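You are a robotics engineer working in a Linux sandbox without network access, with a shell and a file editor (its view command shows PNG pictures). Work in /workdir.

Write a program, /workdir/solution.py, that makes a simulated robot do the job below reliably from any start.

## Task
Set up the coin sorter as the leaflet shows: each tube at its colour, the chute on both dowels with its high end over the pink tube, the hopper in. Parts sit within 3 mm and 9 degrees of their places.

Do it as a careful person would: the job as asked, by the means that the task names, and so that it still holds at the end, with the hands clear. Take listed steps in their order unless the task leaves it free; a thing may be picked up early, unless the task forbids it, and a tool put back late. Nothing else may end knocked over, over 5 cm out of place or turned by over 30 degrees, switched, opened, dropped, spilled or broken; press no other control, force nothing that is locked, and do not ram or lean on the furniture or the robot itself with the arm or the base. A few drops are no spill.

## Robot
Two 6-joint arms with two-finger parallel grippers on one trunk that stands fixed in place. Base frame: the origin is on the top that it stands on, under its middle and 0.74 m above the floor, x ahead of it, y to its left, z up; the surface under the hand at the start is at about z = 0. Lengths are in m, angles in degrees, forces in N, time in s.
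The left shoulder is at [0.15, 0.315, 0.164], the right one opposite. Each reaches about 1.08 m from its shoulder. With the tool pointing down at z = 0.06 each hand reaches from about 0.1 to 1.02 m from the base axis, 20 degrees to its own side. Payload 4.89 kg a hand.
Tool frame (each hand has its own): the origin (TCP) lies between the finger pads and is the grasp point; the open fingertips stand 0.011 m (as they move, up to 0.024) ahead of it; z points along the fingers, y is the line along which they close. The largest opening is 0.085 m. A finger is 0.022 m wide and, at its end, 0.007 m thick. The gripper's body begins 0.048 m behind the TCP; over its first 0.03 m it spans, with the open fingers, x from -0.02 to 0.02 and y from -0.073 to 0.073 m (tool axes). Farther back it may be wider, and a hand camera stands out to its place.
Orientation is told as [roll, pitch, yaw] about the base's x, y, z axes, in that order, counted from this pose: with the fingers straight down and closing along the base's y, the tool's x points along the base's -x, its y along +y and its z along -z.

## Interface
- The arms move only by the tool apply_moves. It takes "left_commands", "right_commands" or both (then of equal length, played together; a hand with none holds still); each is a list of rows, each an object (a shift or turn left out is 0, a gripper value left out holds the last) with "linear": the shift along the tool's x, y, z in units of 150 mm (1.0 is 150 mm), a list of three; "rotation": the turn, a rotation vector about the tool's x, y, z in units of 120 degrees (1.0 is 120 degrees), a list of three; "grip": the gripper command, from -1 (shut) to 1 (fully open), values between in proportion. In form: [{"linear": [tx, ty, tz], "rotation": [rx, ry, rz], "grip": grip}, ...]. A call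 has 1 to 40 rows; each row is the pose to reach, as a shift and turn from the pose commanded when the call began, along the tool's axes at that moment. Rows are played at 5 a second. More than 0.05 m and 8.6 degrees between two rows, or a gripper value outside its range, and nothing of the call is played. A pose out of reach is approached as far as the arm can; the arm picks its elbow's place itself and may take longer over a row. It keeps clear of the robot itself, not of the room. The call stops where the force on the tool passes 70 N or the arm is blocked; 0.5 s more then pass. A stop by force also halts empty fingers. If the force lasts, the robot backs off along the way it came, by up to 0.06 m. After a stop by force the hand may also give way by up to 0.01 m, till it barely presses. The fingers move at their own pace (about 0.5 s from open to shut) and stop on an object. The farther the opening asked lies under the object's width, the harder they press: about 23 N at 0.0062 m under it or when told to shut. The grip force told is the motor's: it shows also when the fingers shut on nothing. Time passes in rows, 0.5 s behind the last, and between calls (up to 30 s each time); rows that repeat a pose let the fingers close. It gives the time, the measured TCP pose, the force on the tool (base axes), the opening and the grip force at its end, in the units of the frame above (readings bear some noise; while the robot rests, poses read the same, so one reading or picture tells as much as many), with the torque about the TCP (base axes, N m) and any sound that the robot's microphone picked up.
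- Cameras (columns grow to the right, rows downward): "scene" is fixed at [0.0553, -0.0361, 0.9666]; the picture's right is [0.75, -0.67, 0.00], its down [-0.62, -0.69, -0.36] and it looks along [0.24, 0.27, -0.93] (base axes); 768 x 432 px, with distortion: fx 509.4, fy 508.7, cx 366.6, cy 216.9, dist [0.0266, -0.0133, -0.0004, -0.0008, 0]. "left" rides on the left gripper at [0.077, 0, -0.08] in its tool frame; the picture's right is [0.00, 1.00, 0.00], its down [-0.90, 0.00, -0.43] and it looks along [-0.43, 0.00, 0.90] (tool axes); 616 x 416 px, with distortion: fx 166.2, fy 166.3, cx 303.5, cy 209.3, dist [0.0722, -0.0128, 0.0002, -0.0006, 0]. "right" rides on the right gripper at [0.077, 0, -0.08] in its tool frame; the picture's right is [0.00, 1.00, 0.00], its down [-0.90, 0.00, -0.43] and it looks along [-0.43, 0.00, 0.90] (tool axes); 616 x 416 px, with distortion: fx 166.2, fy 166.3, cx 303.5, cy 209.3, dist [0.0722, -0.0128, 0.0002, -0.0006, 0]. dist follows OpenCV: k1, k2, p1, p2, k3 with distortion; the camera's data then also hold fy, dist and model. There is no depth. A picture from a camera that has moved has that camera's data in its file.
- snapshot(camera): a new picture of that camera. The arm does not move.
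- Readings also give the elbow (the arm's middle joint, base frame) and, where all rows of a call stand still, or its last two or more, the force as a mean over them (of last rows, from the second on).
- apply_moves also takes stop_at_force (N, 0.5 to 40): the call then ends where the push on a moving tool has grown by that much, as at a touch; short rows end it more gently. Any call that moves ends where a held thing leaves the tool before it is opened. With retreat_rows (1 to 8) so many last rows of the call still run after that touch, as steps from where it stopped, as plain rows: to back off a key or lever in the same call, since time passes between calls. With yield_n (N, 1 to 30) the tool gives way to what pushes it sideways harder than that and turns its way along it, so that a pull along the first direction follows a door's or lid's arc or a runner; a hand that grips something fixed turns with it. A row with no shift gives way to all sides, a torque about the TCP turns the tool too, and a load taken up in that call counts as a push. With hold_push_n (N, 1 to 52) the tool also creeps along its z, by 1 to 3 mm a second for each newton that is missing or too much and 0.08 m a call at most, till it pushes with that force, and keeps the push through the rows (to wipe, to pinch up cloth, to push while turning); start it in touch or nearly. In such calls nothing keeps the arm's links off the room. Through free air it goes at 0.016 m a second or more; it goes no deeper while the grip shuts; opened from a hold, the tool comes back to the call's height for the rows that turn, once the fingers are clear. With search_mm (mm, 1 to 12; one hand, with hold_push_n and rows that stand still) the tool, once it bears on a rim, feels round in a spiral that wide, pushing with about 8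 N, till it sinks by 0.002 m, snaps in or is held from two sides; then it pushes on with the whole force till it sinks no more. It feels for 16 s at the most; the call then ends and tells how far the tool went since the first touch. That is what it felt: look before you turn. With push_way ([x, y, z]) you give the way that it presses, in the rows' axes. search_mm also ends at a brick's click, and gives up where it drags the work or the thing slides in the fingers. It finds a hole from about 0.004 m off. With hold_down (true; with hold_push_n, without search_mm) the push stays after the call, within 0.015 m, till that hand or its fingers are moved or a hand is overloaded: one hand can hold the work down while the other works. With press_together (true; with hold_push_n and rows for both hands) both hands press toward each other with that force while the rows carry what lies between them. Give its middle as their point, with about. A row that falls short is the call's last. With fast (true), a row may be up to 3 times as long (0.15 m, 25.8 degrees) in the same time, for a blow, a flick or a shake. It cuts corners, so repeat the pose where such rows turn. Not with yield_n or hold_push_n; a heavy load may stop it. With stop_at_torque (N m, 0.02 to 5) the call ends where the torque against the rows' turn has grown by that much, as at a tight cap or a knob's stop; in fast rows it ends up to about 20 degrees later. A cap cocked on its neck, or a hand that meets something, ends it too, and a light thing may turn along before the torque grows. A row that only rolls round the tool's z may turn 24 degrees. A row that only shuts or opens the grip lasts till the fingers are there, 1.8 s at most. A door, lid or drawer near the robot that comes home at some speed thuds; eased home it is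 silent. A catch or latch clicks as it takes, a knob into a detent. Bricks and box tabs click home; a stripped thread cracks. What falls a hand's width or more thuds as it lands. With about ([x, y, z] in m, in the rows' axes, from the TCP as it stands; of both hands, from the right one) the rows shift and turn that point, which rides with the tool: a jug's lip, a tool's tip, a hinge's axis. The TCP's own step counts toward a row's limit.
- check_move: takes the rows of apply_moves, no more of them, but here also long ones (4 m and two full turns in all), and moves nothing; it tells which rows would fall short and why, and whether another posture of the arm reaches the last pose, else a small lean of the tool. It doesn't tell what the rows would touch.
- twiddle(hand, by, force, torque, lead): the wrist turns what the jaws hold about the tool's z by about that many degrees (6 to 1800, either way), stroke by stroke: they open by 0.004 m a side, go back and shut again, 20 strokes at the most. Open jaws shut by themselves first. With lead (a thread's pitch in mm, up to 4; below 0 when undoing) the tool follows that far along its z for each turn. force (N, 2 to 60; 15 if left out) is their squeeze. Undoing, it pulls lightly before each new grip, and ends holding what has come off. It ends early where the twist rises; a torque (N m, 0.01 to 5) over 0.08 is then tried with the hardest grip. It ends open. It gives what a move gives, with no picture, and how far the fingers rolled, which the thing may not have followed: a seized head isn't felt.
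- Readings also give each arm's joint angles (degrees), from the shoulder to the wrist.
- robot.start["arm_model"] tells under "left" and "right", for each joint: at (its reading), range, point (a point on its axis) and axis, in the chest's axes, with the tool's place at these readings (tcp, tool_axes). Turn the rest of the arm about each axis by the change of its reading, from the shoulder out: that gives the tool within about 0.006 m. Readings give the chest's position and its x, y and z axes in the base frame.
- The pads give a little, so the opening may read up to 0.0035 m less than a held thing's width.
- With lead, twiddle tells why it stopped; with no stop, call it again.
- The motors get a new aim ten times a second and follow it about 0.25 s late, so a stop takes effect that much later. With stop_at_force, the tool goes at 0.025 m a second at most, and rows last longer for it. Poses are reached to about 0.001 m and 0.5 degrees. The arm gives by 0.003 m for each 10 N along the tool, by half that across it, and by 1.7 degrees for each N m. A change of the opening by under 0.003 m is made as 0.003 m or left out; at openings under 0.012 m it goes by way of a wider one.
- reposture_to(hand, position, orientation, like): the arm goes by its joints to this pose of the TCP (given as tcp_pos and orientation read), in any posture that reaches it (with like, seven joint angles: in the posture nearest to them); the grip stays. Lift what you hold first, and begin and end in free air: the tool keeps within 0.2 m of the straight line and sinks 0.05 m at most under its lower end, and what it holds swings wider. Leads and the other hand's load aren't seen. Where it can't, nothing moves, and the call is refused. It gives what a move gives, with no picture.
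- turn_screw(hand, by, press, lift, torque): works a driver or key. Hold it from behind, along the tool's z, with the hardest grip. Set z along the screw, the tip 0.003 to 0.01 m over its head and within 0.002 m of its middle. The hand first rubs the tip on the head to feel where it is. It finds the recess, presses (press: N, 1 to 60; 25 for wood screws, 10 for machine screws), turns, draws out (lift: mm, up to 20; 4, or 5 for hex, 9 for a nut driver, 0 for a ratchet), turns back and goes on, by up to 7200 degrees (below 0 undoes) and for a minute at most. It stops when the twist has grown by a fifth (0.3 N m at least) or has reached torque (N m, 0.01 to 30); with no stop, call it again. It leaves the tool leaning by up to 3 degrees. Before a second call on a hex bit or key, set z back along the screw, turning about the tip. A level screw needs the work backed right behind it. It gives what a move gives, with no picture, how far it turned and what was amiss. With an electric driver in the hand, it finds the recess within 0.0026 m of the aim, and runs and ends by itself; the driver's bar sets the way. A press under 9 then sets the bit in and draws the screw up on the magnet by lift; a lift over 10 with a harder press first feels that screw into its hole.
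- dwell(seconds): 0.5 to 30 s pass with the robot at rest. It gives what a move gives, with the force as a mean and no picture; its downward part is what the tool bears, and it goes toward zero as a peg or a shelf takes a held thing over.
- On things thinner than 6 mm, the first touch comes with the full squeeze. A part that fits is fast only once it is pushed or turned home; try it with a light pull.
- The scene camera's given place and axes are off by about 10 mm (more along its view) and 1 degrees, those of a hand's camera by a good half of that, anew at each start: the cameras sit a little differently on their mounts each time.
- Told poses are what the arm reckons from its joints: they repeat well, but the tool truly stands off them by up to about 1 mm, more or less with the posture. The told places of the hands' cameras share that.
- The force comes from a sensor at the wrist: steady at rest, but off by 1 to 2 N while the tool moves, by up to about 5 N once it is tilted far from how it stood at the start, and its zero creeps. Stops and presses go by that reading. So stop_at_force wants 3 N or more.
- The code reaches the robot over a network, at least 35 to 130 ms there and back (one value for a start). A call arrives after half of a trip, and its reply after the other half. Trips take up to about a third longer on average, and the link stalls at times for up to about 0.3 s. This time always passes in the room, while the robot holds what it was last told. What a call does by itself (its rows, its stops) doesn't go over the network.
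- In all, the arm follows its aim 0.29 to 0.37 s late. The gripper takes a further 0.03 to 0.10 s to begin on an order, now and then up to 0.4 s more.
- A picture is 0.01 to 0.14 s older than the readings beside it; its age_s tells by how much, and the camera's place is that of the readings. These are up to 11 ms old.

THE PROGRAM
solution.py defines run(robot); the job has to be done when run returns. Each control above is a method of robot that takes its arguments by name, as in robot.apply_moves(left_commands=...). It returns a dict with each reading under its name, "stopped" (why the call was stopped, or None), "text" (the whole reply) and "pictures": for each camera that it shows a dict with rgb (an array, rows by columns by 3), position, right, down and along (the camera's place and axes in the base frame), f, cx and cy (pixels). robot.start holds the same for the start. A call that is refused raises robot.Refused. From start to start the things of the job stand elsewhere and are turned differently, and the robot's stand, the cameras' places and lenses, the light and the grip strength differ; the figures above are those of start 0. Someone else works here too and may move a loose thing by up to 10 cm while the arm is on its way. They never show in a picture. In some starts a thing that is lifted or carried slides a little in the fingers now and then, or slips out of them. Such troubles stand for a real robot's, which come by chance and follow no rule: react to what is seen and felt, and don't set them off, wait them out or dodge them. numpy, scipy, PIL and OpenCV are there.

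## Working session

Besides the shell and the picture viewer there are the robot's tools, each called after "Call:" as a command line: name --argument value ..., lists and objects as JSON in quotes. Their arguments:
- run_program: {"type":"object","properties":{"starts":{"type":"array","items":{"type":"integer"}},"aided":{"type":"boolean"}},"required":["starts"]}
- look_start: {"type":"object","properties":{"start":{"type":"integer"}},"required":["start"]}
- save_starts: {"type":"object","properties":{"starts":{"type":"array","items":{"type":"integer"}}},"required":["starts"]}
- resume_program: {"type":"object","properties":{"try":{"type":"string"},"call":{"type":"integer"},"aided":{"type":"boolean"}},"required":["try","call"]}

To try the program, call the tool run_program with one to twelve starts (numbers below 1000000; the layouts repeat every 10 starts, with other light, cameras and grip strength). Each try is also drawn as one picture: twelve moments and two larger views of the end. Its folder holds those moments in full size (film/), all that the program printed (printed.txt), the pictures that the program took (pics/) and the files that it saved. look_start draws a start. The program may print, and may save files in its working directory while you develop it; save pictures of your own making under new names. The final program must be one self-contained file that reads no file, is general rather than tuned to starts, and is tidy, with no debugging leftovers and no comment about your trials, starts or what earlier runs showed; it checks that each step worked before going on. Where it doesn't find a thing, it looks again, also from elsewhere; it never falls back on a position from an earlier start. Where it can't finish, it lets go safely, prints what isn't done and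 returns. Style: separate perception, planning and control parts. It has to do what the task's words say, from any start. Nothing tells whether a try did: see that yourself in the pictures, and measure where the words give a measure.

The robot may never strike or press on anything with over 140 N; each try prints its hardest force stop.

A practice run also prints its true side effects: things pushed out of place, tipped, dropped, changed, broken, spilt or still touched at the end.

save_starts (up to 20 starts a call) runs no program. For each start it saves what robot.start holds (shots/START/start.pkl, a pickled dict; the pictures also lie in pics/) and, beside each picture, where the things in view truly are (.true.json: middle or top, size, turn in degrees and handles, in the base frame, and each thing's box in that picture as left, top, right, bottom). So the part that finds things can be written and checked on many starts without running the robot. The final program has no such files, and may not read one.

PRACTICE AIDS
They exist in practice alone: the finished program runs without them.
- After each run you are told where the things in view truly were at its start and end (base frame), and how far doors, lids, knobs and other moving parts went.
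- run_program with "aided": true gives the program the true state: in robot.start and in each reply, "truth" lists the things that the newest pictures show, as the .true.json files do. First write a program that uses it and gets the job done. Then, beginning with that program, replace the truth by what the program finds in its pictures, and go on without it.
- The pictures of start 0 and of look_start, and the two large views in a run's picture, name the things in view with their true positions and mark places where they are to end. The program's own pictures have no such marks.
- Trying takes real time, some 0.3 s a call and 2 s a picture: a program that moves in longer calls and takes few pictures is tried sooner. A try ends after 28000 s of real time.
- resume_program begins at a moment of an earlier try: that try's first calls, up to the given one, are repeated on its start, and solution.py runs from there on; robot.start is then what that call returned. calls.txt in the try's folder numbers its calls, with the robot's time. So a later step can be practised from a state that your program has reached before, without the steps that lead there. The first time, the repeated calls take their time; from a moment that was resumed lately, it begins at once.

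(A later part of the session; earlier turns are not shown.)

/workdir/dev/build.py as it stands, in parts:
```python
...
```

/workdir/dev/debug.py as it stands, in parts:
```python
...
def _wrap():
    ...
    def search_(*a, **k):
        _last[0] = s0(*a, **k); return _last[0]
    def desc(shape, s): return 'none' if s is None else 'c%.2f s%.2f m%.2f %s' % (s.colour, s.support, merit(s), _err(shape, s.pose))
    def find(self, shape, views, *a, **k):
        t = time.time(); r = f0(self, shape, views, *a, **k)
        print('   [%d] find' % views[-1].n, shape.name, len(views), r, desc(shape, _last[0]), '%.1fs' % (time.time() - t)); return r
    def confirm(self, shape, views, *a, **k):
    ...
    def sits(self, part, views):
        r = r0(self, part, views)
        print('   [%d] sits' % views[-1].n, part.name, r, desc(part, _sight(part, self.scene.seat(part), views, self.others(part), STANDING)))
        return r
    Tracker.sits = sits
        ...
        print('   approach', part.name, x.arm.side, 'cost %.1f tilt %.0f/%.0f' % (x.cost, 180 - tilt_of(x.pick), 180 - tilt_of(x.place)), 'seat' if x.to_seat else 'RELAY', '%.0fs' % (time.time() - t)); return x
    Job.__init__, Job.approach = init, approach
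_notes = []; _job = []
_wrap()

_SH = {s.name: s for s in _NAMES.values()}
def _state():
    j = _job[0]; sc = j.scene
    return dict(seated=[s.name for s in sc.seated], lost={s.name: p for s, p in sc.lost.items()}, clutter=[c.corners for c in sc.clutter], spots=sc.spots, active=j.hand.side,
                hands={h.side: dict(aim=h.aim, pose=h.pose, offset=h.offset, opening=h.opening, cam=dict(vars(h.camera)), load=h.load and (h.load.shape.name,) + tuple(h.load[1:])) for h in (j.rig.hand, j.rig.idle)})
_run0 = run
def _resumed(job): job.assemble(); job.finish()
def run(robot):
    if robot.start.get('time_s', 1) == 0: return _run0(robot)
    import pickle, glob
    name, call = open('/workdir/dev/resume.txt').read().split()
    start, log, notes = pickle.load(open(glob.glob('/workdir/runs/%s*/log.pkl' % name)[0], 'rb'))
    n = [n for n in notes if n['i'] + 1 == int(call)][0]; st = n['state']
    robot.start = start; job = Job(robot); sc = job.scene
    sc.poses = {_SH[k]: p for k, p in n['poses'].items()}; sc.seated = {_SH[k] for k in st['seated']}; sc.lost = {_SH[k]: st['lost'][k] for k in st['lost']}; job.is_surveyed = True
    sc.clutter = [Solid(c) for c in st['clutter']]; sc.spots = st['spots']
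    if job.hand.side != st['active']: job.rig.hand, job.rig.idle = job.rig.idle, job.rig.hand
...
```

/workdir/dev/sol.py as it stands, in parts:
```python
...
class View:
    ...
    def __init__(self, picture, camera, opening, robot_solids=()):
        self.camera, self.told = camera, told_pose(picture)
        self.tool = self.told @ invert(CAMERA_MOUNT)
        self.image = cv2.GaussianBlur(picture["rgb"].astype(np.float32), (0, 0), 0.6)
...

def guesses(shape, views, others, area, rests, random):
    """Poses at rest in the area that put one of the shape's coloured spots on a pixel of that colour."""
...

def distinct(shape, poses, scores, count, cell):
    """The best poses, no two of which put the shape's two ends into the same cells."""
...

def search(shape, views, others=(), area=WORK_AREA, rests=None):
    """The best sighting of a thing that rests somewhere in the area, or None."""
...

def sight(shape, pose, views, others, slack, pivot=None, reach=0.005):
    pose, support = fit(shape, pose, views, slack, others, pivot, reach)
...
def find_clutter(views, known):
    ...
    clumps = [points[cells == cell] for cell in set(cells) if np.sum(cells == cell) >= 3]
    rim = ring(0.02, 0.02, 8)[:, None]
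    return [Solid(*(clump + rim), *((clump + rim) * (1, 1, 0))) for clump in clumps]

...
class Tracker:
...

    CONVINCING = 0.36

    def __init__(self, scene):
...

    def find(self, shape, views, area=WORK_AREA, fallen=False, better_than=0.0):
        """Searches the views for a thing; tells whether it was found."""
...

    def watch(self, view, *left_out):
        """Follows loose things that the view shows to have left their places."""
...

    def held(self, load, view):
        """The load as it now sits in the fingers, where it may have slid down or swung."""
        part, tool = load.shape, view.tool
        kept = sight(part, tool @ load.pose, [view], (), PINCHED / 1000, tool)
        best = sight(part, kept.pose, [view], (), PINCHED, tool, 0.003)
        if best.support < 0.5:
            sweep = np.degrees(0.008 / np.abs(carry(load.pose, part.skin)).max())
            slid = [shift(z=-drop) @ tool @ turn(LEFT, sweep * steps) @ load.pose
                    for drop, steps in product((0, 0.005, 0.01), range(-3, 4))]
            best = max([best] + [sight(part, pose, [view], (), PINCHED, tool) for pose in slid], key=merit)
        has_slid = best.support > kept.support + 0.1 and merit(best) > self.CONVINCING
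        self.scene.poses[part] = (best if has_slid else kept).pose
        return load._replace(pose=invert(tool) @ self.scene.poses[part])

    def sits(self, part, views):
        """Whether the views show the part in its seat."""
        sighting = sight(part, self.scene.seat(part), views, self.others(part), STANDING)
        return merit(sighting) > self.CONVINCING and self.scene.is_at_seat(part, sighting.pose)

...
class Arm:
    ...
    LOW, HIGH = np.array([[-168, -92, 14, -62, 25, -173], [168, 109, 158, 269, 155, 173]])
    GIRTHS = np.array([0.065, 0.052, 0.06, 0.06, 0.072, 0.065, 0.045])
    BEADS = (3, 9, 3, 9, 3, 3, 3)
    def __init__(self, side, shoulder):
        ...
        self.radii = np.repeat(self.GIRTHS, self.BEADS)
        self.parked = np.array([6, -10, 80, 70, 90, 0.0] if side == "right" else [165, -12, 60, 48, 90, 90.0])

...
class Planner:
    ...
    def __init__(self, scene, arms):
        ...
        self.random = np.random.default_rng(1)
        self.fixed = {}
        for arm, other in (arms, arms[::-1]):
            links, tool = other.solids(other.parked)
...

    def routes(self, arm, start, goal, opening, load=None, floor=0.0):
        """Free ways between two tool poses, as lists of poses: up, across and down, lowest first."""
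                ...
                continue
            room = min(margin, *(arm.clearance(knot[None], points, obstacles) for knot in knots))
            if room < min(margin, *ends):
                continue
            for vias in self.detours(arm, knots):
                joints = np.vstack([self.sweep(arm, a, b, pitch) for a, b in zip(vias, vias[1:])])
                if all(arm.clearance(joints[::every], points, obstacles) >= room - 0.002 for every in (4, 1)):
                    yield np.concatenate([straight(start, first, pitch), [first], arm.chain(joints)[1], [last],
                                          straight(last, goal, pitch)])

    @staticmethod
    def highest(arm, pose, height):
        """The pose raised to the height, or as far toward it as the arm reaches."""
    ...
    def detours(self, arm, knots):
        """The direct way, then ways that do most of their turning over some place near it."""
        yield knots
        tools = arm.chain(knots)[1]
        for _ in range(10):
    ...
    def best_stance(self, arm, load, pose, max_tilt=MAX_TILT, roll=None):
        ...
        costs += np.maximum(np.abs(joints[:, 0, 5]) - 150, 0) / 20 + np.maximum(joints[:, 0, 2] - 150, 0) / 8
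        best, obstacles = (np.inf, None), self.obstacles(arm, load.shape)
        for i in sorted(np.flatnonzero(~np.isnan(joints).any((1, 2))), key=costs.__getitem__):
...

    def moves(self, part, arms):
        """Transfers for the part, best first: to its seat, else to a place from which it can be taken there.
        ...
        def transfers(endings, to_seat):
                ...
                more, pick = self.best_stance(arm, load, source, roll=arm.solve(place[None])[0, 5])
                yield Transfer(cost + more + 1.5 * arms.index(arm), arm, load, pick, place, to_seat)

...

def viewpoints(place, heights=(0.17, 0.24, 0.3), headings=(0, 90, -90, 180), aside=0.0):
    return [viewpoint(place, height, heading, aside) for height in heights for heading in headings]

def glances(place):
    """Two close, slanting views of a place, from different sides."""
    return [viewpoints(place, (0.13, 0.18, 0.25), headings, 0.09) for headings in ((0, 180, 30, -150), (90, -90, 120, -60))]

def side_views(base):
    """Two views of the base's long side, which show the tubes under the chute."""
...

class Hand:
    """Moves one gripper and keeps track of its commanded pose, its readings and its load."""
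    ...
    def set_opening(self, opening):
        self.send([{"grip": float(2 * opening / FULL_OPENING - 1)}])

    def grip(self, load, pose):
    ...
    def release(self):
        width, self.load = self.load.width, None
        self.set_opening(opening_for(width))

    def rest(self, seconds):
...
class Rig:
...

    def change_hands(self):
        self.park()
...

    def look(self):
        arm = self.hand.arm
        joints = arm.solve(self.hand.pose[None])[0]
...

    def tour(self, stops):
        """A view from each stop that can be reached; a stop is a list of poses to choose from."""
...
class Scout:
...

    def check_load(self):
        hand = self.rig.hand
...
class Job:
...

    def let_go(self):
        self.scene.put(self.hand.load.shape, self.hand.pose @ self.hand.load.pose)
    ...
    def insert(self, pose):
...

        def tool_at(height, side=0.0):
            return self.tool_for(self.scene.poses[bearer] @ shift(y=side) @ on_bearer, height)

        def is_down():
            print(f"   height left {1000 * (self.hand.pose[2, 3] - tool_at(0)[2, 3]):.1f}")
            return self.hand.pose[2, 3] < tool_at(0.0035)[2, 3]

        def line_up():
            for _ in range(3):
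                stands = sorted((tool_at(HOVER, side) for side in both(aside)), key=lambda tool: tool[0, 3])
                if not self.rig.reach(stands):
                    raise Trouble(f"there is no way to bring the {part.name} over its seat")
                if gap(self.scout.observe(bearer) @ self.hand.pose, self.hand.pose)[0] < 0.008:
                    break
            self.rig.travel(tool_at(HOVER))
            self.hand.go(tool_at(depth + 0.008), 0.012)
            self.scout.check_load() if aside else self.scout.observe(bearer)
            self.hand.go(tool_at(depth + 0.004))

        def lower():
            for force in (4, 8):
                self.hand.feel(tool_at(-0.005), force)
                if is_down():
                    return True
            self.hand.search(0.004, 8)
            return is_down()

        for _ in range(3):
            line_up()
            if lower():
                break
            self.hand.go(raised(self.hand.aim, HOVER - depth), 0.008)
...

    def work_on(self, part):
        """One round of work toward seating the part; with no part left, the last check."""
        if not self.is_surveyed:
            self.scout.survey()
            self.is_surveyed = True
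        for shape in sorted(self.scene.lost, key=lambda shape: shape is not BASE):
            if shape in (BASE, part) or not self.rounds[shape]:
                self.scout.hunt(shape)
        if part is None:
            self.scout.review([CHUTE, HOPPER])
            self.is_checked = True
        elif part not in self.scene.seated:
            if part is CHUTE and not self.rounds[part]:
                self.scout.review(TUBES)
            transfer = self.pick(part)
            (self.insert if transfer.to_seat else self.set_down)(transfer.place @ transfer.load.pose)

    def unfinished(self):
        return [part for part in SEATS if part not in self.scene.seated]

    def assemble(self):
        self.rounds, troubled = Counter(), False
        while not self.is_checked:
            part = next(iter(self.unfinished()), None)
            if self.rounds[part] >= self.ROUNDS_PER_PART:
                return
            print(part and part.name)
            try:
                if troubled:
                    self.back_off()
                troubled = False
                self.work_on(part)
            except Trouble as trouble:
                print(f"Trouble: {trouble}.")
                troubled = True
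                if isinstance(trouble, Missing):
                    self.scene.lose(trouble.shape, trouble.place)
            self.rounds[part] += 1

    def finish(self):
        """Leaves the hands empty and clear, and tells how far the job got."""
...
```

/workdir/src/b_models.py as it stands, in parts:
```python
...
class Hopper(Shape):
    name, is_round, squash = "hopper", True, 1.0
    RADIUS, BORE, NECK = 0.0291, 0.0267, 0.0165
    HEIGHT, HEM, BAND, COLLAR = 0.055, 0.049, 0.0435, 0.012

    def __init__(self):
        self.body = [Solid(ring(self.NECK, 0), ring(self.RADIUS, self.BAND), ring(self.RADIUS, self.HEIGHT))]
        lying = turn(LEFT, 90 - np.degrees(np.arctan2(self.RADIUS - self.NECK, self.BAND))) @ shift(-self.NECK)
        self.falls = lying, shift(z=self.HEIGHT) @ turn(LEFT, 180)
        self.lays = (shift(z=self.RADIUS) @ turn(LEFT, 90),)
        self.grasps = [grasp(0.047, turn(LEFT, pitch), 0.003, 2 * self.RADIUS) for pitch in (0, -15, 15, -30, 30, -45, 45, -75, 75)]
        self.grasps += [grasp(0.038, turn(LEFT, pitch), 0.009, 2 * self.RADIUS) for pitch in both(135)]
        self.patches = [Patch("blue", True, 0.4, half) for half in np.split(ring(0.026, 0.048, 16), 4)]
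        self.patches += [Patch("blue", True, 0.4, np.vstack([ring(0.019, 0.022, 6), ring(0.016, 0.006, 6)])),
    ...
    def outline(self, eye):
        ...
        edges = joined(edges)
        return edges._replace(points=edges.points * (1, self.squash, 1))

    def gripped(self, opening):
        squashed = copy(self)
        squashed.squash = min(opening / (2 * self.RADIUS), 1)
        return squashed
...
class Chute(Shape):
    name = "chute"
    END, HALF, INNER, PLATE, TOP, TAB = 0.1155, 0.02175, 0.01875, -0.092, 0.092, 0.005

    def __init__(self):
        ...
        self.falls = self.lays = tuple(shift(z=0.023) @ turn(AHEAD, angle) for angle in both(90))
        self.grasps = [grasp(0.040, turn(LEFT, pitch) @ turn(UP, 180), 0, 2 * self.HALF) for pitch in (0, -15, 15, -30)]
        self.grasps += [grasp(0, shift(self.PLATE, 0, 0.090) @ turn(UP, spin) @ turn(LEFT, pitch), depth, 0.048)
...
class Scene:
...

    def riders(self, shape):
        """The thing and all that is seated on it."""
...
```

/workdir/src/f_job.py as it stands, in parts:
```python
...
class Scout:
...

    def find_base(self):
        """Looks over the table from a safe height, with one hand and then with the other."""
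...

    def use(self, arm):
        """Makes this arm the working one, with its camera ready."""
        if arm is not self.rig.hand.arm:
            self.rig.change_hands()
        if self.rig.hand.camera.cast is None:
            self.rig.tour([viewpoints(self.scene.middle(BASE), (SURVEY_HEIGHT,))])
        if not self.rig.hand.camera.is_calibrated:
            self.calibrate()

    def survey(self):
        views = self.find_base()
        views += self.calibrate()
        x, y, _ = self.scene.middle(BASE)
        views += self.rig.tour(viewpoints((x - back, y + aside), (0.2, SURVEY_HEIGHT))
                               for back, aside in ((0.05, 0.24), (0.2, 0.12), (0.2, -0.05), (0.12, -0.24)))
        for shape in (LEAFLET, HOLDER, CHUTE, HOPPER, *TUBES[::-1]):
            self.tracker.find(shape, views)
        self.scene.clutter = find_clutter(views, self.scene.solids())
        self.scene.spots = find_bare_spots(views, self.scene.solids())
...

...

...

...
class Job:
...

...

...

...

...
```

```bash
cd /workdir/dev; cat > /tmp/e4.py <<'E'
import sys; sys.path.insert(0,'/workdir/dev')
from ed import *
# ---- models
sub('b','RADIUS, BORE, NECK = 0.0291, 0.0267, 0.0165','RADIUS, BORE, NECK = 0.0294, 0.027, 0.0163')
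sub('b','edges.points * (1, self.squash, 1))','edges.points * (1 + self.squash / 4, 1 - self.squash, 1))')
sub('b','squashed.squash = min(opening / (2 * self.RADIUS), 1)','squashed.squash = max(1 - (opening + 0.001) / (2 * self.RADIUS), 0)')
sub('b','"hopper", True, 1.0','"hopper", True, 0.0')
sub('b','''        self.grasps = [grasp(0.047, turn(LEFT, pitch), 0.003, 2 * self.RADIUS) for pitch in (0, -15, 15, -30, 30, -45, 45, -75, 75)]
''','''        self.grasps = [grasp(0.047, turn(LEFT, pitch), 0.003, 2 * self.RADIUS)
                       for pitch in (0, -15, 15, -30, 30, -45, 45, -75, 75)]
''')
sub('b','self.body = [Solid(ring(self.NECK, 0), ring(self.RADIUS, self.BAND), ring(self.RADIUS, self.HEIGHT))]',
        'self.body = [Solid(ring(self.NECK, 0), ring(self.RADIUS, self.SHOULDER), ring(self.RADIUS, self.HEIGHT))]')
sub('b','np.arctan2(self.RADIUS - self.NECK, self.BAND)','np.arctan2(self.RADIUS - self.NECK, self.SHOULDER)')
sub('b','HEIGHT, HEM, BAND, COLLAR = 0.055, 0.049, 0.0435, 0.012','HEIGHT, HEM, BAND, SHOULDER, COLLAR = 0.055, 0.049, 0.0435, 0.041, 0.012')
# ---- perception
cut('c','def guesses(','def distinct(','''def room_round(points, others):
    """How far points are from the table and from other things."""
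    return np.min([points[..., 2]] + [solid.distance(points) for solid in others], 0)


def guesses(shape, views, others, area, rests, askew, random):
    """Poses in the area that put one of the shape's coloured spots on a pixel of that colour.

    They are poses of rest or, with `askew`, tilted ones at any height at which something could prop them.
    """
    patches = [patch for patch in shape.patches if patch.wanted and patch.weight >= 0.4]
    count = (5000 if shape.is_round else 16000) * (1 + askew) // (len(views) * len(patches))
    poses = []
    for view, patch in product(views, patches):
        mask = np.float32(view.shows([patch.tone], 0.45))
        if not mask.any():
            continue
        chances = 1 / np.sqrt(cv2.blur(mask, (31, 31))[mask > 0])
        rays = view.rays(random.choice(np.argwhere(mask)[:, ::-1], 6 * count, p=chances / chances.sum()))
        tilts = motion(random.normal(size=(len(rays), 6)) * (0, 0, 0, 22, 22, 0) * askew)
        spun = turn(UP, random.uniform(0, 360, len(rays))) @ tilts @ random.choice(rests, len(rays))
        spots = np.einsum("nij,nj->ni", spun[:, :3, :3], random.choice(patch.points, len(rays))) + place_of(spun)
        heights = random.triangular(0, 0.02, 0.26, len(rays)) if askew else spots[:, 2]
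        places = view.eye + rays * ((heights - view.eye[2]) / np.minimum(rays[:, 2], -1e-3))[:, None]
        placed = frame(position=places - spots) @ spun
        middles = carry(placed, shape.middle[None])[:, 0]
        usable = np.all((middles[:, :2] > area[0]) & (middles[:, :2] < area[1]), 1) & (heights < view.eye[2])
        placed, places, middles = placed[usable], places[usable], middles[usable]
        lowest = carry(placed, shape.body[0].corners)[..., 2].min(1)
        if askew:
            usable = (lowest > -0.008) & (room_round(middles, others) < 1.3 * shape.middle[2])
        else:
            usable = (room_round(middles * (1, 1, 0) + 0.002 * UP, others) < 0.001) == (lowest > 0.002)
        usable[usable] = ~hidden(others, view.eye, places[usable] + 0.004 * UP)
        poses += list(placed[usable][:count])
    return np.array(poses)


''')
cut('c','def search(','def sight(','''def search(shape, views, others, area, rests, askew=False):
    """The best sighting of a thing that rests, or with `askew` leans, somewhere in the area; or None."""
    random = np.random.default_rng(2)
    poses = guesses(shape, views, others, area, np.array(rests), askew, random)
    if len(poses) == 0:
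        return None
    freedom = np.outer((1, 60 / length(shape.skin).max()), (1, 1, 1)).ravel() * (1, 1, askew, askew, askew, 1)
    for spread, kept in ((0.008, 120), (0.006, 80), (0.004, 60), (0.003, 40), (0.002, 40), (0.001, 30)):
        poses = distinct(shape, poses, colour_match(shape, poses, views), kept, 0.02)
        poses = np.repeat(poses, 1200 // kept, 0)
        steps = random.normal(size=(len(poses), 6)) * spread * freedom
        steps[::1200 // kept] = 0
        pivots = frame(position=carry(poses, shape.middle[None])[:, 0])
        poses = pivots @ motion(steps) @ invert(pivots) @ poses
    poses = distinct(shape, poses, colour_match(shape, poses, views), 30, 0.02)
    poses = distinct(shape, poses, colour_match(shape, poses, views, others), 24 if askew else 8, 0.02)
    sightings = [sight(shape, pose, views, others, LOOSE if askew else STANDING) for pose in poses]
    skins = [carry(sighting.pose, shape.skin) for sighting in sightings]
    return max((sighting for sighting, skin in zip(sightings, skins)
                if skin[:, 2].min() > -0.004 and room_round(skin, others).min() < 0.005), key=merit, default=None)


''')
sub('c','''    rim = ring(0.02, 0.02, 8)[:, None]
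    return [Solid(*(clump + rim), *((clump + rim) * (1, 1, 0))) for clump in clumps]''','''    rims = np.vstack([ring(0.02, 0, 8), ring(0.02, 0.25, 8)])[:, None]
    return [Solid(*(clump * (1, 1, 0) + rims)) for clump in clumps]''')
sub('c','''    CONVINCING = 0.36
''','''    CONVINCING, PROMISING = 0.36, 0.27
''')
cut('c','    def find(self, shape','    def watch(','''    def find(self, shape, views, area=WORK_AREA, fallen=False, bar=CONVINCING, screens=()):
        """Searches the views for a thing, leaving out what lies behind the screens; tells whether it was found."""
        others = self.scene.solids(*self.scene.riders(shape)) + list(screens)
        rests = shape.stands + shape.falls * fallen
        best = search(shape, views, others, area, rests)
        if shape in self.scene.poses:
            best = max(sight(shape, self.scene.poses[shape], views, others, STANDING), best, key=merit)
        if fallen and shape.falls and len(views) > 1:
            leaning = search(shape, views, others, area, rests, askew=True)
            best = leaning if merit(leaning) > merit(best) + 0.07 else best
        if merit(best) > bar:
            self.scene.put(shape, best.pose)
        return merit(best) > bar

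    def confirm(self, shape, views):
        """Refines the pose of a thing that should be in the views, following it if it was moved."""
        sighting = sight(shape, self.scene.poses[shape], views, self.others(shape), STANDING)
        area, bar = around(self.scene.middle(shape)), max(merit(sighting) + 0.08, self.CONVINCING)
        if merit(sighting) < self.CONVINCING + 0.06 and self.find(shape, views, area, True, bar):
            return True
        if merit(sighting) > self.CONVINCING:
            self.scene.put(shape, sighting.pose)
        return merit(sighting) > self.CONVINCING

''')
cut('c','    def held(','    def sits(','''    def held(self, load, view):
        """The load as it now sits in the fingers, where it may have slid down or swung."""
        part, tool = load.shape.gripped(view.opening), view.tool
        kept = sight(part, tool @ load.pose, [view], (), PINCHED / 1000, tool)
        best = sight(part, kept.pose, [view], (), PINCHED, tool, 0.003)
        if best.support < 0.45:
            sweep = np.degrees(0.008 / np.abs(carry(load.pose, part.skin)).max())
            slid = [shift(z=-drop) @ tool @ turn(LEFT, sweep * steps) @ load.pose
                    for drop, steps in product((0, 0.005, 0.01, 0.016, 0.023), range(-5, 6))]
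            far = max((sight(part, pose, [view], (), PINCHED, tool) for pose in slid), key=merit)
            best = far if far.support > best.support + 0.12 else best
        has_slid = best.support > kept.support + 0.1 and merit(best) > self.CONVINCING
        self.scene.poses[load.shape] = (best if has_slid else kept).pose
        return load._replace(pose=invert(tool) @ self.scene.poses[load.shape])

''')
sub('c','        self.camera, self.told = camera, told_pose(picture)\n','        self.camera, self.opening, self.told = camera, opening, told_pose(picture)\n')
# ---- planning
sub('d','GIRTHS = np.array([0.065,','GIRTHS = np.array([0.08,')
sub('d','[165, -12, 60, 48, 90, 90.0]','[-110, -38, 104, 66, 90, 0.0]')
sub('d','''        self.fixed = {}
''','''        self.setbacks = []
        self.fixed = {}
''')
sub('d','''    def routes(self''','''    def is_roomy(self, arm, pose, opening):
        return arm.clearance(arm.solve(pose[None]), gripper_skin(round(opening, 3)), self.obstacles(arm)) > 0.022

    def routes(self''')
cut('d','            room = min(margin, *(arm.clearance(knot','    @staticmethod\n    def highest','''            room = min(margin, *(arm.clearance(knot[None], points, obstacles) for knot in knots))
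            if room < max(min(margin, *ends), 0.003):
                continue
            for vias in self.detours(arm, knots):
                joints = np.vstack([self.sweep(arm, a, b, pitch) for a, b in zip(vias, vias[1:])])
                checks = (joints[2:-3:4], margin), (joints[2:-3], margin), (joints[:2], room), (joints[-3:], room)
                if all(arm.clearance(part, points, obstacles) >= least - 0.002 for part, least in checks if len(part)):
                    yield np.concatenate([straight(start, first, pitch), [first], arm.chain(joints)[1], [last],
                                          straight(last, goal, pitch)])

''')
sub('d','''        """The direct way, then ways that do most of their turning over some place near it."""
        yield knots
''','''        """The direct way, ways that swing round last or first, and ways that do their turning over some place near by."""
        yield knots
        for turned, rest in (knots, knots[::-1]):
            yield np.array([knots[0], np.r_[turned[0], rest[1:]], knots[1]])
''')
sub('d','''        best, obstacles = (np.inf, None)''','''        for setback in self.setbacks:
            distances, angles = gap(setback, tools)
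            costs += 3 * (distances < 0.01) * (angles < 25)
        best, obstacles = (np.inf, None)''')
sub('d','1.5 * arms.index(arm)','0.8 * arms.index(arm)')
sub('d','''def glances(place):''','''def overviews(side):
    """Views over the table from a height at which nothing stands in the way."""
    across = (-0.03, 0.13, 0.29) if side == "right" else (0.65, 0.45, 0.2)
    return [[viewpoint((x, y), SURVEY_HEIGHT, 0) for x in (0.24, 0.3)] for y in across]


def surroundings(place):
    """Views of the table in front of a place and to either side of it."""
    return [viewpoints(place[:2] + offset, (0.2, SURVEY_HEIGHT))
            for offset in ((-0.05, 0.24), (-0.2, 0.12), (-0.2, -0.05), (-0.12, -0.24))]


def lookouts(near):
    """High views of the whole table, starting round a place."""
    places = grid(np.arange(0.1, 0.6, 0.17), np.arange(-0.3, 0.9, 0.17), 0)[:, :2]
    places = [*(near + ring(0.08, 0, 3)[:, :2]), *sorted(places, key=lambda place: length(place - near))]
    return [viewpoints(place, (SURVEY_HEIGHT,), aside=0.04) for place in places]


def glances(place):''')
cut('d','''    """Two close, slanting''','def side_views','''    """Close, slanting views of a place from three sides."""
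    heights = max(place[2], 0.02) + np.array([0.1, 0.15, 0.22])
    return [viewpoints(place, heights, headings, 0.08) for headings in ((0, 30, -30), (110, 80, 150), (-110, -80, -150, 180))]


''')
sub('d','def viewpoints(place, heights=(0.17, 0.24, 0.3), headings','def viewpoints(place, heights, headings')
# ---- control
cut('e','    @property\n    def arms(self):','    def change_hands','''    @property
    def arms(self):
        """The arms whose cameras can be trusted, the working one first."""
        return [hand.arm for hand in (self.hand, self.idle) if hand.camera.is_calibrated]

    def way_to(self, goal, *onward, floor=0.0):
        """A free way to the pose which the robot can follow, and the onward legs after it; or None."""
        hand = self.hand
        ways = self.planner.routes(hand.arm, hand.aim, goal, hand.opening, hand.load, floor)
        return next((way for way in islice(ways, 4) if hand.can_follow(way, *onward)), None)

    def reach(self, goals, floor=0.0):
        """Goes to the first of the poses that it can, crossing over no lower than the floor; tells whether it did."""
        for goal in goals:
            way = self.way_to(goal, floor=floor)
            if way is not None:
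                self.hand.follow(way)
                return True
        return False

    def travel(self, goal, floor=0.0):
        if not self.reach([goal], floor):
            raise Trouble(f"the {self.hand.side} hand has no free way")

    def park(self):
        self.travel(self.hand.arm.chain(self.hand.arm.parked[None])[1][0], SURVEY_HEIGHT)

''')
cut('e','    def change_hands','    def look(self):\n        arm','''    def use(self, arm):
        """Makes this arm the working one."""
        if arm is not self.hand.arm:
            self.park()
            self.hand, self.idle = self.idle, self.hand

''')
cut('e','    def tour(',None,'''    def tour(self, stops, floor=0.0):
        """A view from each stop that can be reached with room to spare; a stop is a list of poses to choose from."""
        def roomy(goals):
            return (goal for goal in goals if self.planner.is_roomy(self.hand.arm, goal, self.hand.opening))

        return [self.look() for goals in stops if self.reach(roomy(goals), floor)]
''')
# ---- job
cut('f','    def find_base(self):','    def review(','''    def survey(self):
        """Finds the things, and calibrates each camera that can get to the base."""
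        views, turns = [], 0
        while turns < 2 and len(views) < 30:
            self.rig.use(self.rig.idle.arm)
            views += self.rig.tour(overviews(self.rig.hand.side), SURVEY_HEIGHT)
            if not views:
                raise Trouble("no hand gets over the table")
            if self.tracker.find(BASE, views[-3:]) or BASE in self.scene.poses:
                self.tracker.find(LEAFLET, views)
                views += self.calibrate()[::2]
                turns += 1
            if self.rig.hand.camera.is_calibrated:
                views += self.rig.tour(surroundings(self.scene.middle(BASE)))
        views = [view for view in views if view.camera.is_calibrated]
        if not views:
            raise Trouble("no camera gets a steady view of the base")
        for shape in (LEAFLET, HOLDER, CHUTE, HOPPER, *TUBES[::-1]):
            self.tracker.find(shape, views)
        self.scene.clutter = find_clutter(views, self.scene.solids())
        self.scene.spots = find_bare_spots(views, self.scene.solids())
        for part in set(SEATS) - set(self.scene.poses):
            self.scene.lose(part, self.scene.middle(BASE) - 0.15 * AHEAD)

    def calibrate(self):
        """Learns how the working hand's camera sits; gives the views that this took."""
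        for _ in range(3):
            views = self.rig.tour(calibration_poses(self.scene.poses[BASE]))
            if len(views) < 3:
                break
            if self.tracker.calibrate(views):
                return views
            views = self.rig.tour([viewpoints(self.scene.middle(BASE), (0.24, SURVEY_HEIGHT))])
            if views:
                self.tracker.confirm(BASE, views)
        return []

    def hunt(self, shape):
        """Looks for a thing from more and more places, the nearest first, with either hand."""
        near, screens = self.scene.lost[shape], list(self.scene.clutter)
        stops = lookouts(near)
        for batch in (stops[:6], stops[6:]):
            for arm in self.rig.arms:
                self.rig.use(arm)
                self.rig.hand.set_opening(FULL_OPENING)
                views = []
                for stop in batch:
                    for view in self.rig.tour([stop], SURVEY_HEIGHT):
                        views = views[-2:] + [view]
                        self.tracker.watch(view, shape)
                        if len(views) > 1 and self.tracker.find(shape, views, WORK_AREA, True, Tracker.PROMISING, screens):
                            place = self.scene.middle(shape)
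                            if self.inspect(shape):
                                return
                            screens.append(Solid.box(*(np.add(x, both(0.02)) for x in place)))
        raise Missing(shape, f"the {shape.name} is not to be seen", near)

    def inspect(self, shape):
        """Makes out from close by how a thing that was found rests; tells whether it is really there."""
        place = self.scene.middle(shape)
        views = self.rig.tour(side_views(self.scene.poses[BASE]) if shape is BASE else glances(place))
        for view in views:
            self.tracker.watch(view, shape)
        if not views or not self.tracker.find(shape, views, around(place, 0.05), fallen=True):
            self.scene.lose(shape, place)
        elif shape in SEATS and length(place_of(self.scene.poses[shape] - self.scene.seat(shape))) < 0.02:
            if self.tracker.confirm(SEATS[shape].bearer, views) and self.tracker.sits(shape, views):
                self.scene.settle(shape)
        return shape not in self.scene.lost

''')
sub('f','self.scout.use(arm)','self.rig.use(arm)')
E
python /tmp/e4.py; python build.py; sed -n '/^class Job/,$p' ../src/f_job.py | head -60
```

```text
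lib 1823 lines
class Job:
    """Takes each part to its seat in the leaflet's order, and mends what goes wrong on the way."""

    ROUNDS_PER_PART = 9

    def __init__(self, robot):
        self.scene = Scene()
        self.tracker = Tracker(self.scene)
        self.rig = Rig(robot, self.scene)
        self.planner, self.scout = self.rig.planner, Scout(self.rig, self.tracker)
        self.is_surveyed = self.is_checked = False

    @property
    def hand(self):
        return self.rig.hand

    def tool_for(self, pose, height=0.0):
        """The tool pose that has the held part at a height over a pose."""
        return raised(pose @ invert(self.hand.load.pose), height)

    def approach(self, part):
        """Brings a hand over the part for the best transfer that the robot can follow through."""
        for transfer in islice(self.planner.moves(part, self.rig.arms), 14):
            _, arm, load, pick, place, _ = transfer
            over_pick, over_place = raised(pick, HOVER), raised(place, HOVER)
            carrying = next(self.planner.routes(arm, over_pick, over_place, load.width, load), None)
            if carrying is None:
                continue
            self.rig.use(arm)
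            self.hand.set_opening(opening_for(load.width))
            way = self.rig.way_to(over_pick, np.array([pick, over_pick]), np.concatenate([carrying, [place]]))
            if way is not None:
                self.hand.follow(way)
                return transfer
        raise Missing(part, f"no hand can bring the {part.name} to its place", self.scene.middle(part))

    def pick(self, part):
        """Takes the part up; gives the transfer that its grasp was chosen for."""
        for _ in range(4):
            transfer = self.approach(part)
            pick = self.scout.observe(part) @ transfer.pick
            distance, angle = gap(pick, transfer.pick)
            if distance < 0.006 and angle < 8 and self.planner.can_descend(self.hand.arm, transfer.load, pick):
                break
        else:
            raise Missing(part, f"the {part.name} does not stay where it is", self.scene.middle(part))
        self.hand.go(raised(pick, HOVER - 0.01))
        if self.hand.feel(pick, 5, 0.004):
            raise Missing(part, f"the fingers met something on their way to the {part.name}", place_of(pick))
        pick = self.scout.observe(part) @ pick
        distance, angle = gap(pick, self.hand.pose)
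        if distance > 0.007 or angle > 10:
            raise Trouble(f"the {part.name} is not between the fingers")
        if distance > 0.0012:
            self.hand.go(pick)
        self.hand.grip(transfer.load, pick @ transfer.load.pose)
        self.hand.go(raised(self.hand.aim, HOVER), 0.01)
        self.scout.check_load()
        return transfer
```

```bash
cd /workdir/dev; cat > t22.py <<'E'
from lg import *
np.set_printoptions(precision=2,suppress=True,linewidth=150)
items=[]
for name in '018_start20 018_start21 018_start25 018_start26 018_start28 018_start29 018_start34'.split():
    r=Run(name)
    for k in sorted(r.by):
        n=r.by[k]
        if n.get('load') and n['load'][0]=='chute': items.append((name,k,r.view(k),r.poses(k)[CHUTE],r.raw(k)[CHUTE]))
for lim in (1,0.112,0.10):
    C=copy(CHUTE); m=CHUTE.edges.points[:,0]<lim; C.edges=Edges(*(a[m] for a in CHUTE.edges)); R=[]
    for name,k,v,p,t in items:
        s=sight(C,v.tool@motion([.002,0,-.002,0,1.5,0])@invert(v.tool)@p,[v],(),PINCHED,v.tool,0.003)
        R.append((*((carry(s.pose,CHUTE.middle)-t['centre'])*1000@v.tool[:3,:3]),gap(s.pose,p)[1],s.support))
    print(lim,np.mean(R,0),np.std(R,0))
for x,z in ((0,.04),(-.015,.04),(-.02,.04),(-.02,.036),(-.025,.04)):
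  out=[]
  for pitch in (0,-15,15,-30,30):
    g=grasp(z,shift(x)@turn(LEFT,pitch)@turn(UP,180),0,0.0435).pose
    pts=carry(g,gripper_skin(opening_for(0.0435))); body=carry(g,np.vstack([s.skin() for s in gripper_solids(0.0545)[:3]+[CAMERA_BODY]]))
    out.append('%d: plate %.0f body %.0f low %.0f'%(pitch,1e3*CHUTE.body[1].distance(pts).min(),1e3*CHUTE.body[0].distance(body).min(),1e3*carry(g,gripper_skin(0.0435))[:,2].min()))
  print(x,z,' | '.join(out))
E
python t22.py
```

```text
1 [1.73 0.25 7.86 1.07 0.36] [ 3.85  0.68 10.4   1.83  0.15]
0.112 [1.82 0.28 7.84 0.71 0.37] [ 3.84  0.65 10.22  1.02  0.17]
0.1 [1.54 0.27 7.72 1.06 0.37] [3.74 0.64 9.89 1.43 0.17]
0 0.04 0: plate 30 body 26 low 18 | -15: plate 12 body 16 low 16 | 15: plate 52 body 33 low 16 | -30: plate -2 body -1 low 16 | 30: plate 64 body 27 low 16
-0.015 0.04 0: plate 30 body 22 low 18 | -15: plate 12 body 12 low 16 | 15: plate 42 body 29 low 16 | -30: plate -2 body -5 low 16 | 30: plate 50 body 23 low 16
-0.02 0.04 0: plate 28 body 20 low 18 | -15: plate 12 body 10 low 16 | 15: plate 37 body 27 low 16 | -30: plate -2 body -3 low 16 | 30: plate 46 body 21 low 16
-0.02 0.036 0: plate 24 body 16 low 14 | -15: plate 8 body 7 low 12 | 15: plate 37 body 23 low 12 | -30: plate -2 body -5 low 12 | 30: plate 47 body 17 low 12
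-0.025 0.04 0: plate 23 body 19 low 18 | -15: plate 9 body 9 low 16 | 15: plate 32 body 26 low 16 | -30: plate -2 body -3 low 16 | 30: plate 42 body 20 low 16
```

```bash
cd /workdir/dev; sed -i "s/if n.get('load') and n\['load'\]\[0\]=='chute': items/if n.get('load') and n['load'][0]=='chute' and length(carry(r.poses(k)[CHUTE],CHUTE.middle)-r.raw(k)[CHUTE]['centre'])<0.004: items/" t22.py; python t22.py | head -3
```

```text
1 [0.19 0.12 0.79 0.65 0.46] [0.56 0.58 0.66 0.94 0.08]
0.112 [0.2  0.1  0.85 0.32 0.48] [0.61 0.57 0.43 0.18 0.07]
0.1 [0.21 0.11 0.85 0.36 0.49] [0.6  0.57 0.54 0.2  0.07]
```

```bash
cd /workdir/dev; cat > /tmp/e5.py <<'E'
import sys; sys.path.insert(0,'/workdir/dev')
from ed import *
sub('b','self.grasps = [grasp(0.040, turn(LEFT, pitch) @ turn(UP, 180), 0, 2 * self.HALF) for pitch in (0, -15, 15, -30)]',
'''self.grasps = [grasp(0.040, shift(self.BALANCE) @ turn(LEFT, pitch) @ turn(UP, 180), 0, 2 * self.HALF)
                       for pitch in (0, -15, 15, 30)]''')
sub('b','END, HALF, INNER, PLATE, TOP, TAB = 0.1155, 0.02175, 0.01875, -0.092, 0.092, 0.005','END, HALF, INNER, PLATE, BALANCE, TOP, TAB = 0.1155, 0.02175, 0.01875, -0.092, -0.022, 0.092, 0.005')
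sub('b','''    def riders(self, shape):''','''    def touches(self, shape, other):
        skin = carry(invert(self.poses[other]) @ self.poses[shape], shape.skin)
        return min(solid.distance(skin).min() for solid in other.body) < 0.005

    def riders(self, shape):''')
cut('d','def lookouts(near):','def glances','''def lookouts(near):
    """Batches of high views: round a place, from two sides, and then of the whole table."""
    places = grid(np.arange(0.1, 0.6, 0.17), np.arange(-0.3, 0.9, 0.17), 0)[:, :2]
    places = [*(near + ring(0.08, 0, 3)[:, :2]), *sorted(places, key=lambda place: length(place - near))]
    return [[viewpoints(place, (SURVEY_HEIGHT,), headings, 0.04) for place in batch]
            for batch, headings in product((places[:7], places[7:]), ((0, 90, -90, 180), (180, -90, 90, 0)))]


''')
sub('d','''    def moves(self, part, arms):''','''    @staticmethod
    def over(part, pose, pick):
        """The pose over a pick at which the fingers are clear of the part, wherever that may have been pushed."""
        return raised(pick, max(HOVER, carry(pose, part.skin)[:, 2].max() + 0.035 - pick[2, 3]))

    def moves(self, part, arms):''')
sub('e','''class Hand:''','''class Hopeless(Exception):
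    """There is nothing left to try."""


class Hand:''')
sub('e','''        self.send([{"grip": float(2 * opening / FULL_OPENING - 1)}])
''','''        if abs(opening - self.opening) > 0.002:
            self.send([{"grip": float(2 * opening / FULL_OPENING - 1)}])
''')
sub('e','''        self.set_opening(opening_for(width))
''','''        self.set_opening(opening_for(width))
''')
cut('e','''        def roomy(goals):''',None,'''        views = []
        for goals in stops:
            if self.reach((goal for goal in goals if self.planner.is_roomy(self.hand.arm, goal)), floor):
                self.hand.set_opening(FULL_OPENING)
                views.append(self.look())
        return views

    def tour_with_any(self, stops):
        """The views of a tour by the first hand that gets to most of its stops."""
        views = []
        for arm in self.arms:
            if len(views) <= len(stops) / 2:
                self.use(arm)
                views += self.tour(stops)
        return views
''')
sub('d','''    def is_roomy(self, arm, pose, opening):
        return arm.clearance(arm.solve(pose[None]), gripper_skin(round(opening, 3)), self.obstacles(arm)) > 0.022''','''    def is_roomy(self, arm, pose):
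        return arm.clearance(arm.solve(pose[None]), gripper_skin(FULL_OPENING), self.obstacles(arm)) > 0.022''')
sub('f','''        views, turns = [], 0
        while turns < 2 and len(views) < 30:
            self.rig.use(self.rig.idle.arm)
            views += self.rig.tour(overviews(self.rig.hand.side), SURVEY_HEIGHT)
            if not views:
                raise Trouble("no hand gets over the table")
            if self.tracker.find(BASE, views[-3:]) or BASE in self.scene.poses:
                self.tracker.find(LEAFLET, views)
                views += self.calibrate()[::2]
                turns += 1
            if self.rig.hand.camera.is_calibrated:
                views += self.rig.tour(surroundings(self.scene.middle(BASE)))
''','''        views, turns = [], 0
        for _ in range(4):
            self.rig.use(self.rig.idle.arm)
            overview = self.rig.tour(overviews(self.rig.hand.side), SURVEY_HEIGHT)
            views += overview
            if overview and (self.tracker.find(BASE, overview) or BASE in self.scene.poses):
                self.tracker.find(LEAFLET, views)
                views += self.calibrate()
                turns += 1
            if turns == 2:
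                break
''')
sub('f','''        """Learns how the working hand's camera sits; gives the views that this took."""''','''        """Learns how the working hand's camera sits; gives views of the base and of what is round it."""''')
sub('f','''            if self.tracker.calibrate(views):
                return views
''','''            if self.tracker.calibrate(views):
                return views[::2] + self.rig.tour(surroundings(self.scene.middle(BASE)))
''')
cut('f','    def hunt(self, shape):','    def check_load','''    def hunt(self, shape):
        """Looks for a thing from more and more places, the nearest first, with either hand."""
        screens = list(self.scene.clutter)
        for stops in lookouts(self.scene.lost[shape]):
            views = []
            for stop in stops:
                arm = next((arm for arm in self.rig.arms if any(self.rig.planner.is_roomy(arm, goal) for goal in stop)), None)
                self.rig.use(arm or self.rig.hand.arm)
                for view in self.rig.tour([stop], SURVEY_HEIGHT):
                    views = views[-2:] + [view]
                    self.tracker.watch(view, shape)
                    if len(views) > 1 and self.tracker.find(shape, views, WORK_AREA, True, Tracker.PROMISING, screens):
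                        place = self.scene.middle(shape)
                        if self.inspect(shape):
                            return
                        screens.append(Solid.box(*(np.add(x, both(0.02)) for x in place)))
        raise Hopeless(f"the {shape.name} is not to be seen")

    def inspect(self, shape):
        """Makes out from close by how a thing that was found rests; tells whether it is really there."""
        place = self.scene.middle(shape)
        views = self.rig.tour_with_any(side_views(self.scene.poses[BASE]) if shape is BASE else glances(place))
        for view in views:
            self.tracker.watch(view, shape)
        if not views or not self.tracker.find(shape, views, around(place, 0.05), fallen=True):
            self.scene.lose(shape, place)
        elif shape in SEATS and length(place_of(self.scene.poses[shape] - self.scene.seat(shape))) < 0.02:
            if self.tracker.confirm(SEATS[shape].bearer, views) and self.tracker.sits(shape, views):
                self.scene.settle(shape)
        return shape not in self.scene.lost

    def review(self, parts):
        """Checks from the side and from above that parts still sit right, and from closer by where in doubt."""
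        stops = side_views(self.scene.poses[BASE])
        if HOPPER in parts:
            stops += [viewpoints(self.scene.middle(HOPPER), (0.27, 0.32), aside=0.06)]
        views = self.rig.tour_with_any(stops)
        if not views or not self.tracker.confirm(BASE, views):
            raise Missing(BASE, "the base is not where it was", self.scene.middle(BASE))
        for part in parts:
            place = self.scene.middle(part)
            if not self.tracker.sits(part, views) and not self.tracker.sits(part, self.rig.tour_with_any(glances(place))):
                raise Missing(part, f"the {part.name} does not sit right", place)

''')
sub('c','''        sighting = sight(part, self.scene.seat(part), views, self.others(part), STANDING)
''','''        sighting = views and sight(part, self.scene.seat(part), views, self.others(part), STANDING)
''')
sub('f','''    ROUNDS_PER_PART = 9
''','''    ROUNDS_PER_PART = 14
''')
sub('f','''        self.is_surveyed = self.is_checked = False
''','''        self.rounds = Counter()
        self.is_surveyed = self.is_checked = False
''')
cut('f','    def approach(self, part):','    def let_go','''    def approach(self, part, may_seat):
        """Brings a hand over the part for the best transfer that the robot can follow through."""
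        transfers = (transfer for transfer in self.planner.moves(part, self.rig.arms) if may_seat or not transfer.to_seat)
        for transfer in transfers:
            _, arm, load, pick, place, _ = transfer
            lifted, opening = raised(pick, HOVER), opening_for(load.width)
            carrying = next(self.planner.routes(arm, lifted, raised(place, HOVER), load.width, load), None)
            if carrying is None:
                continue
            self.rig.use(arm)
            self.hand.set_opening(min(opening, self.hand.opening))
            over = self.planner.over(part, self.scene.poses[part], pick)
            way = self.rig.way_to(over, np.array([pick, lifted]), np.concatenate([carrying, [place]]))
            if way is not None:
                self.hand.follow(way)
                self.hand.set_opening(opening)
                return transfer
        raise Missing(part, f"no hand can bring the {part.name} to its place", self.scene.middle(part))

    def pick(self, part, may_seat):
        """Takes the part up; gives the transfer that its grasp was chosen for."""
        for _ in range(4):
            transfer = self.approach(part, may_seat)
            self.planner.setbacks.append(transfer.pick)
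            pick = self.scout.observe(part) @ transfer.pick
            distance, angle = gap(pick, transfer.pick)
            if distance < 0.006 and angle < 8 and self.planner.can_descend(self.hand.arm, transfer.load, pick):
                break
            self.planner.setbacks.pop()
        else:
            raise Missing(part, f"the {part.name} does not stay where it is", self.scene.middle(part))
        self.hand.go(raised(pick, HOVER - 0.01))
        if self.hand.feel(pick, 5, 0.004):
            raise Missing(part, f"the fingers met something on their way to the {part.name}", place_of(pick))
        pick = self.scout.observe(part) @ pick
        distance, angle = gap(pick, self.hand.pose)
        if distance > 0.007 or angle > 10:
            raise Trouble(f"the {part.name} is not between the fingers")
        if distance > 0.0012:
            self.hand.go(pick)
        self.hand.grip(transfer.load, pick @ transfer.load.pose)
        self.planner.setbacks.pop()
        self.hand.go(raised(self.hand.aim, HOVER), 0.01)
        self.scout.check_load()
        return transfer

''')
cut('f','''        def tool_at(height, side=0.0):''','''        for _ in range(3):
            line_up()''','''        def tool_at(height, side=0.0):
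            return self.tool_for(self.scene.poses[bearer] @ shift(abs(side) / 3, side) @ on_bearer, height)

        def is_down():
            return self.hand.pose[2, 3] < tool_at(0.0035)[2, 3]

        def line_up():
            for _ in range(3):
                stands = sorted((tool_at(HOVER, side) for side in both(aside)), key=lambda tool: tool[0, 3])
                if not self.rig.reach(stands):
                    raise Trouble(f"there is no way to bring the {part.name} over its seat")
                if gap(self.scout.observe(bearer) @ self.hand.pose, self.hand.pose)[0] < 0.008:
                    break
            self.rig.travel(tool_at(HOVER))
            self.hand.go(tool_at(depth + 0.008), 0.012)
            if aside:
                self.scout.check_load()
            else:
                self.scout.observe(bearer)
            self.hand.go(tool_at(depth + 0.004))

        def lower():
            for force in (4, 8):
                if not self.hand.feel(tool_at(-0.009), force):
                    return False
                if is_down():
                    return True
            self.hand.search(0.004, 8)
            return is_down()

''')
cut('f','    def work_on(self, part):','    def finish','''    def work_on(self, part):
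        """One round of work toward seating the part; with no part left, the last check."""
        if not self.is_surveyed:
            self.scout.survey()
            self.is_surveyed = True
        for shape in (BASE, *SEATS):
            if shape in self.scene.lost:
                self.scout.hunt(shape)
        if part is None:
            self.scout.review([CHUTE, HOPPER])
            self.is_checked = True
        elif part not in self.scene.seated:
            covers_tubes = part is CHUTE and self.scene.touches(CHUTE, BASE)
            if part is CHUTE and not covers_tubes:
                self.scout.review(TUBES)
            transfer = self.pick(part, may_seat=not covers_tubes)
            (self.insert if transfer.to_seat else self.set_down)(transfer.place @ transfer.load.pose)

    def unfinished(self):
        return [part for part in SEATS if part not in self.scene.seated]

    def next_part(self):
        """The tubes come first; a troublesome one waits for the others, which may be in its way."""
        return min(self.unfinished(), key=lambda part: self.rounds[part] // 4 if part in TUBES else np.inf, default=None)

    def assemble(self):
        troubled = False
        while not self.is_checked:
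            part = self.next_part()
            self.rounds[part] += 1
            if self.rounds[part] > self.ROUNDS_PER_PART:
                raise Hopeless("too many attempts have failed")
            try:
                if troubled:
                    self.back_off()
                troubled = False
                self.work_on(part)
            except Trouble as trouble:
                print(f"Trouble: {trouble}.")
                troubled = True
                if isinstance(trouble, Missing):
                    self.scene.lose(trouble.shape, trouble.place)

''')
cut('f','''def run(robot):''',None,'''def run(robot):
    job = Job(robot)
    try:
        job.assemble()
    except Hopeless as reason:
        print(f"Giving up: {reason}.")
    finally:
        job.finish()
''')
sub('/workdir/dev/debug.py','''    Job.__init__, Job.approach = init, approach
''','''    Job.__init__, Job.approach = init, approach
    w0, i0 = Job.work_on, Job.insert
    def work_on(self, part): print(part and part.name); return w0(self, part)
    Job.work_on = work_on
    g0 = Job.let_go
    def let_go(self):
        p = self.hand.load.shape
        try: print('   let go', p.name, 'over seat %.1f' % (1000 * ((self.hand.pose @ self.hand.load.pose)[2, 3] - self.scene.seat(p)[2, 3])))
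        except KeyError: pass
        g0(self)
    Job.let_go = let_go
''')
sub('/workdir/dev/debug.py','''        r = r0(self, part, views)
''','''        r = r0(self, part, views)
        if not views: return r
''')
sub('/workdir/dev/debug.py','''        _last[0] = s0(*a, **k); return _last[0]''','''        r = s0(*a, **k)
        if k.get('askew'): print('     askew', desc(a[0], r))
        else: _last[0] = r
        return r''')
sub('/workdir/dev/debug.py','''desc(shape, _last[0]), '%.1fs' % (time.time() - t)); return r''','''desc(shape, _last[0]), ('-> ' + _err(shape, self.scene.poses[shape])) if r and (_last[0] is None or self.scene.poses[shape] is not _last[0].pose) else '', '%.1fs' % (time.time() - t)); return r''')
sub('/workdir/dev/debug.py','def _resumed(job): job.assemble(); job.finish()','''def _resumed(job):
    try: job.assemble()
    except Hopeless as e: print('Giving up:', e)
    job.finish()''')
E
python /tmp/e5.py; python build.py; python mem.py 018_start23 | head -8; cat plantest.py | head -50
```

```text
lib 1865 lines
log 461.30078125
13 505.83203125
tones 505.83203125
leaflet True 2.8 505.83203125
holder True 3.1 505.83203125
chute True 14.3 505.83203125
hopper True 2.4 505.83203125
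purple tube True 2.3 505.83203125
from sol import *
import pickle,time,json
exec(open('truthlib.py').read())
for n in range(10):
    s=pickle.load(open(f'../shots/{n}/start.pkl','rb'))
    arms=[Arm(side,np.array(s['chest position'])+s['arm_model'][side]['point'][0]) for side in ('right','left')]
    sc=Scene(); pl=Planner(sc,arms)
    for c in ['scene','left','right']: sc.poses.update(true_poses(json.load(open(f'../shots/{n}/pics/000_{c}.true.json'))['things']))
    out=[];t=time.time()
    for part in SEATS:
        ts=pl.transfers(part,sc.poses[part],sc.seat(part),arms)
        o=part.name[:4]+':'
        if ts:
            x=ts[0]; ld=Load(part,invert(x.grasp)); w=next(pl.routes(x.arm,raised(x.pick,HOVER),raised(x.place,HOVER),part.width,ld),None)
            o+='%s%.1f/%d/%s'%(x.arm.side[0],x.cost,round(180-tilt_of(x.pick)),None if w is None else '%d,%.2f'%(len(w),w[:,2,3].max()))
            o+=' (%s)'%next(('%.1f'%y.cost for y in ts if y.arm is not x.arm),'-')
        out.append(o); sc.poses[part]=sc.seat(part)
    print(n,' '.join(out),'%.0fs'%(time.time()-t))
```

```bash
cd /workdir; ./dev/mk
```

```text
dev 2006 lines
```

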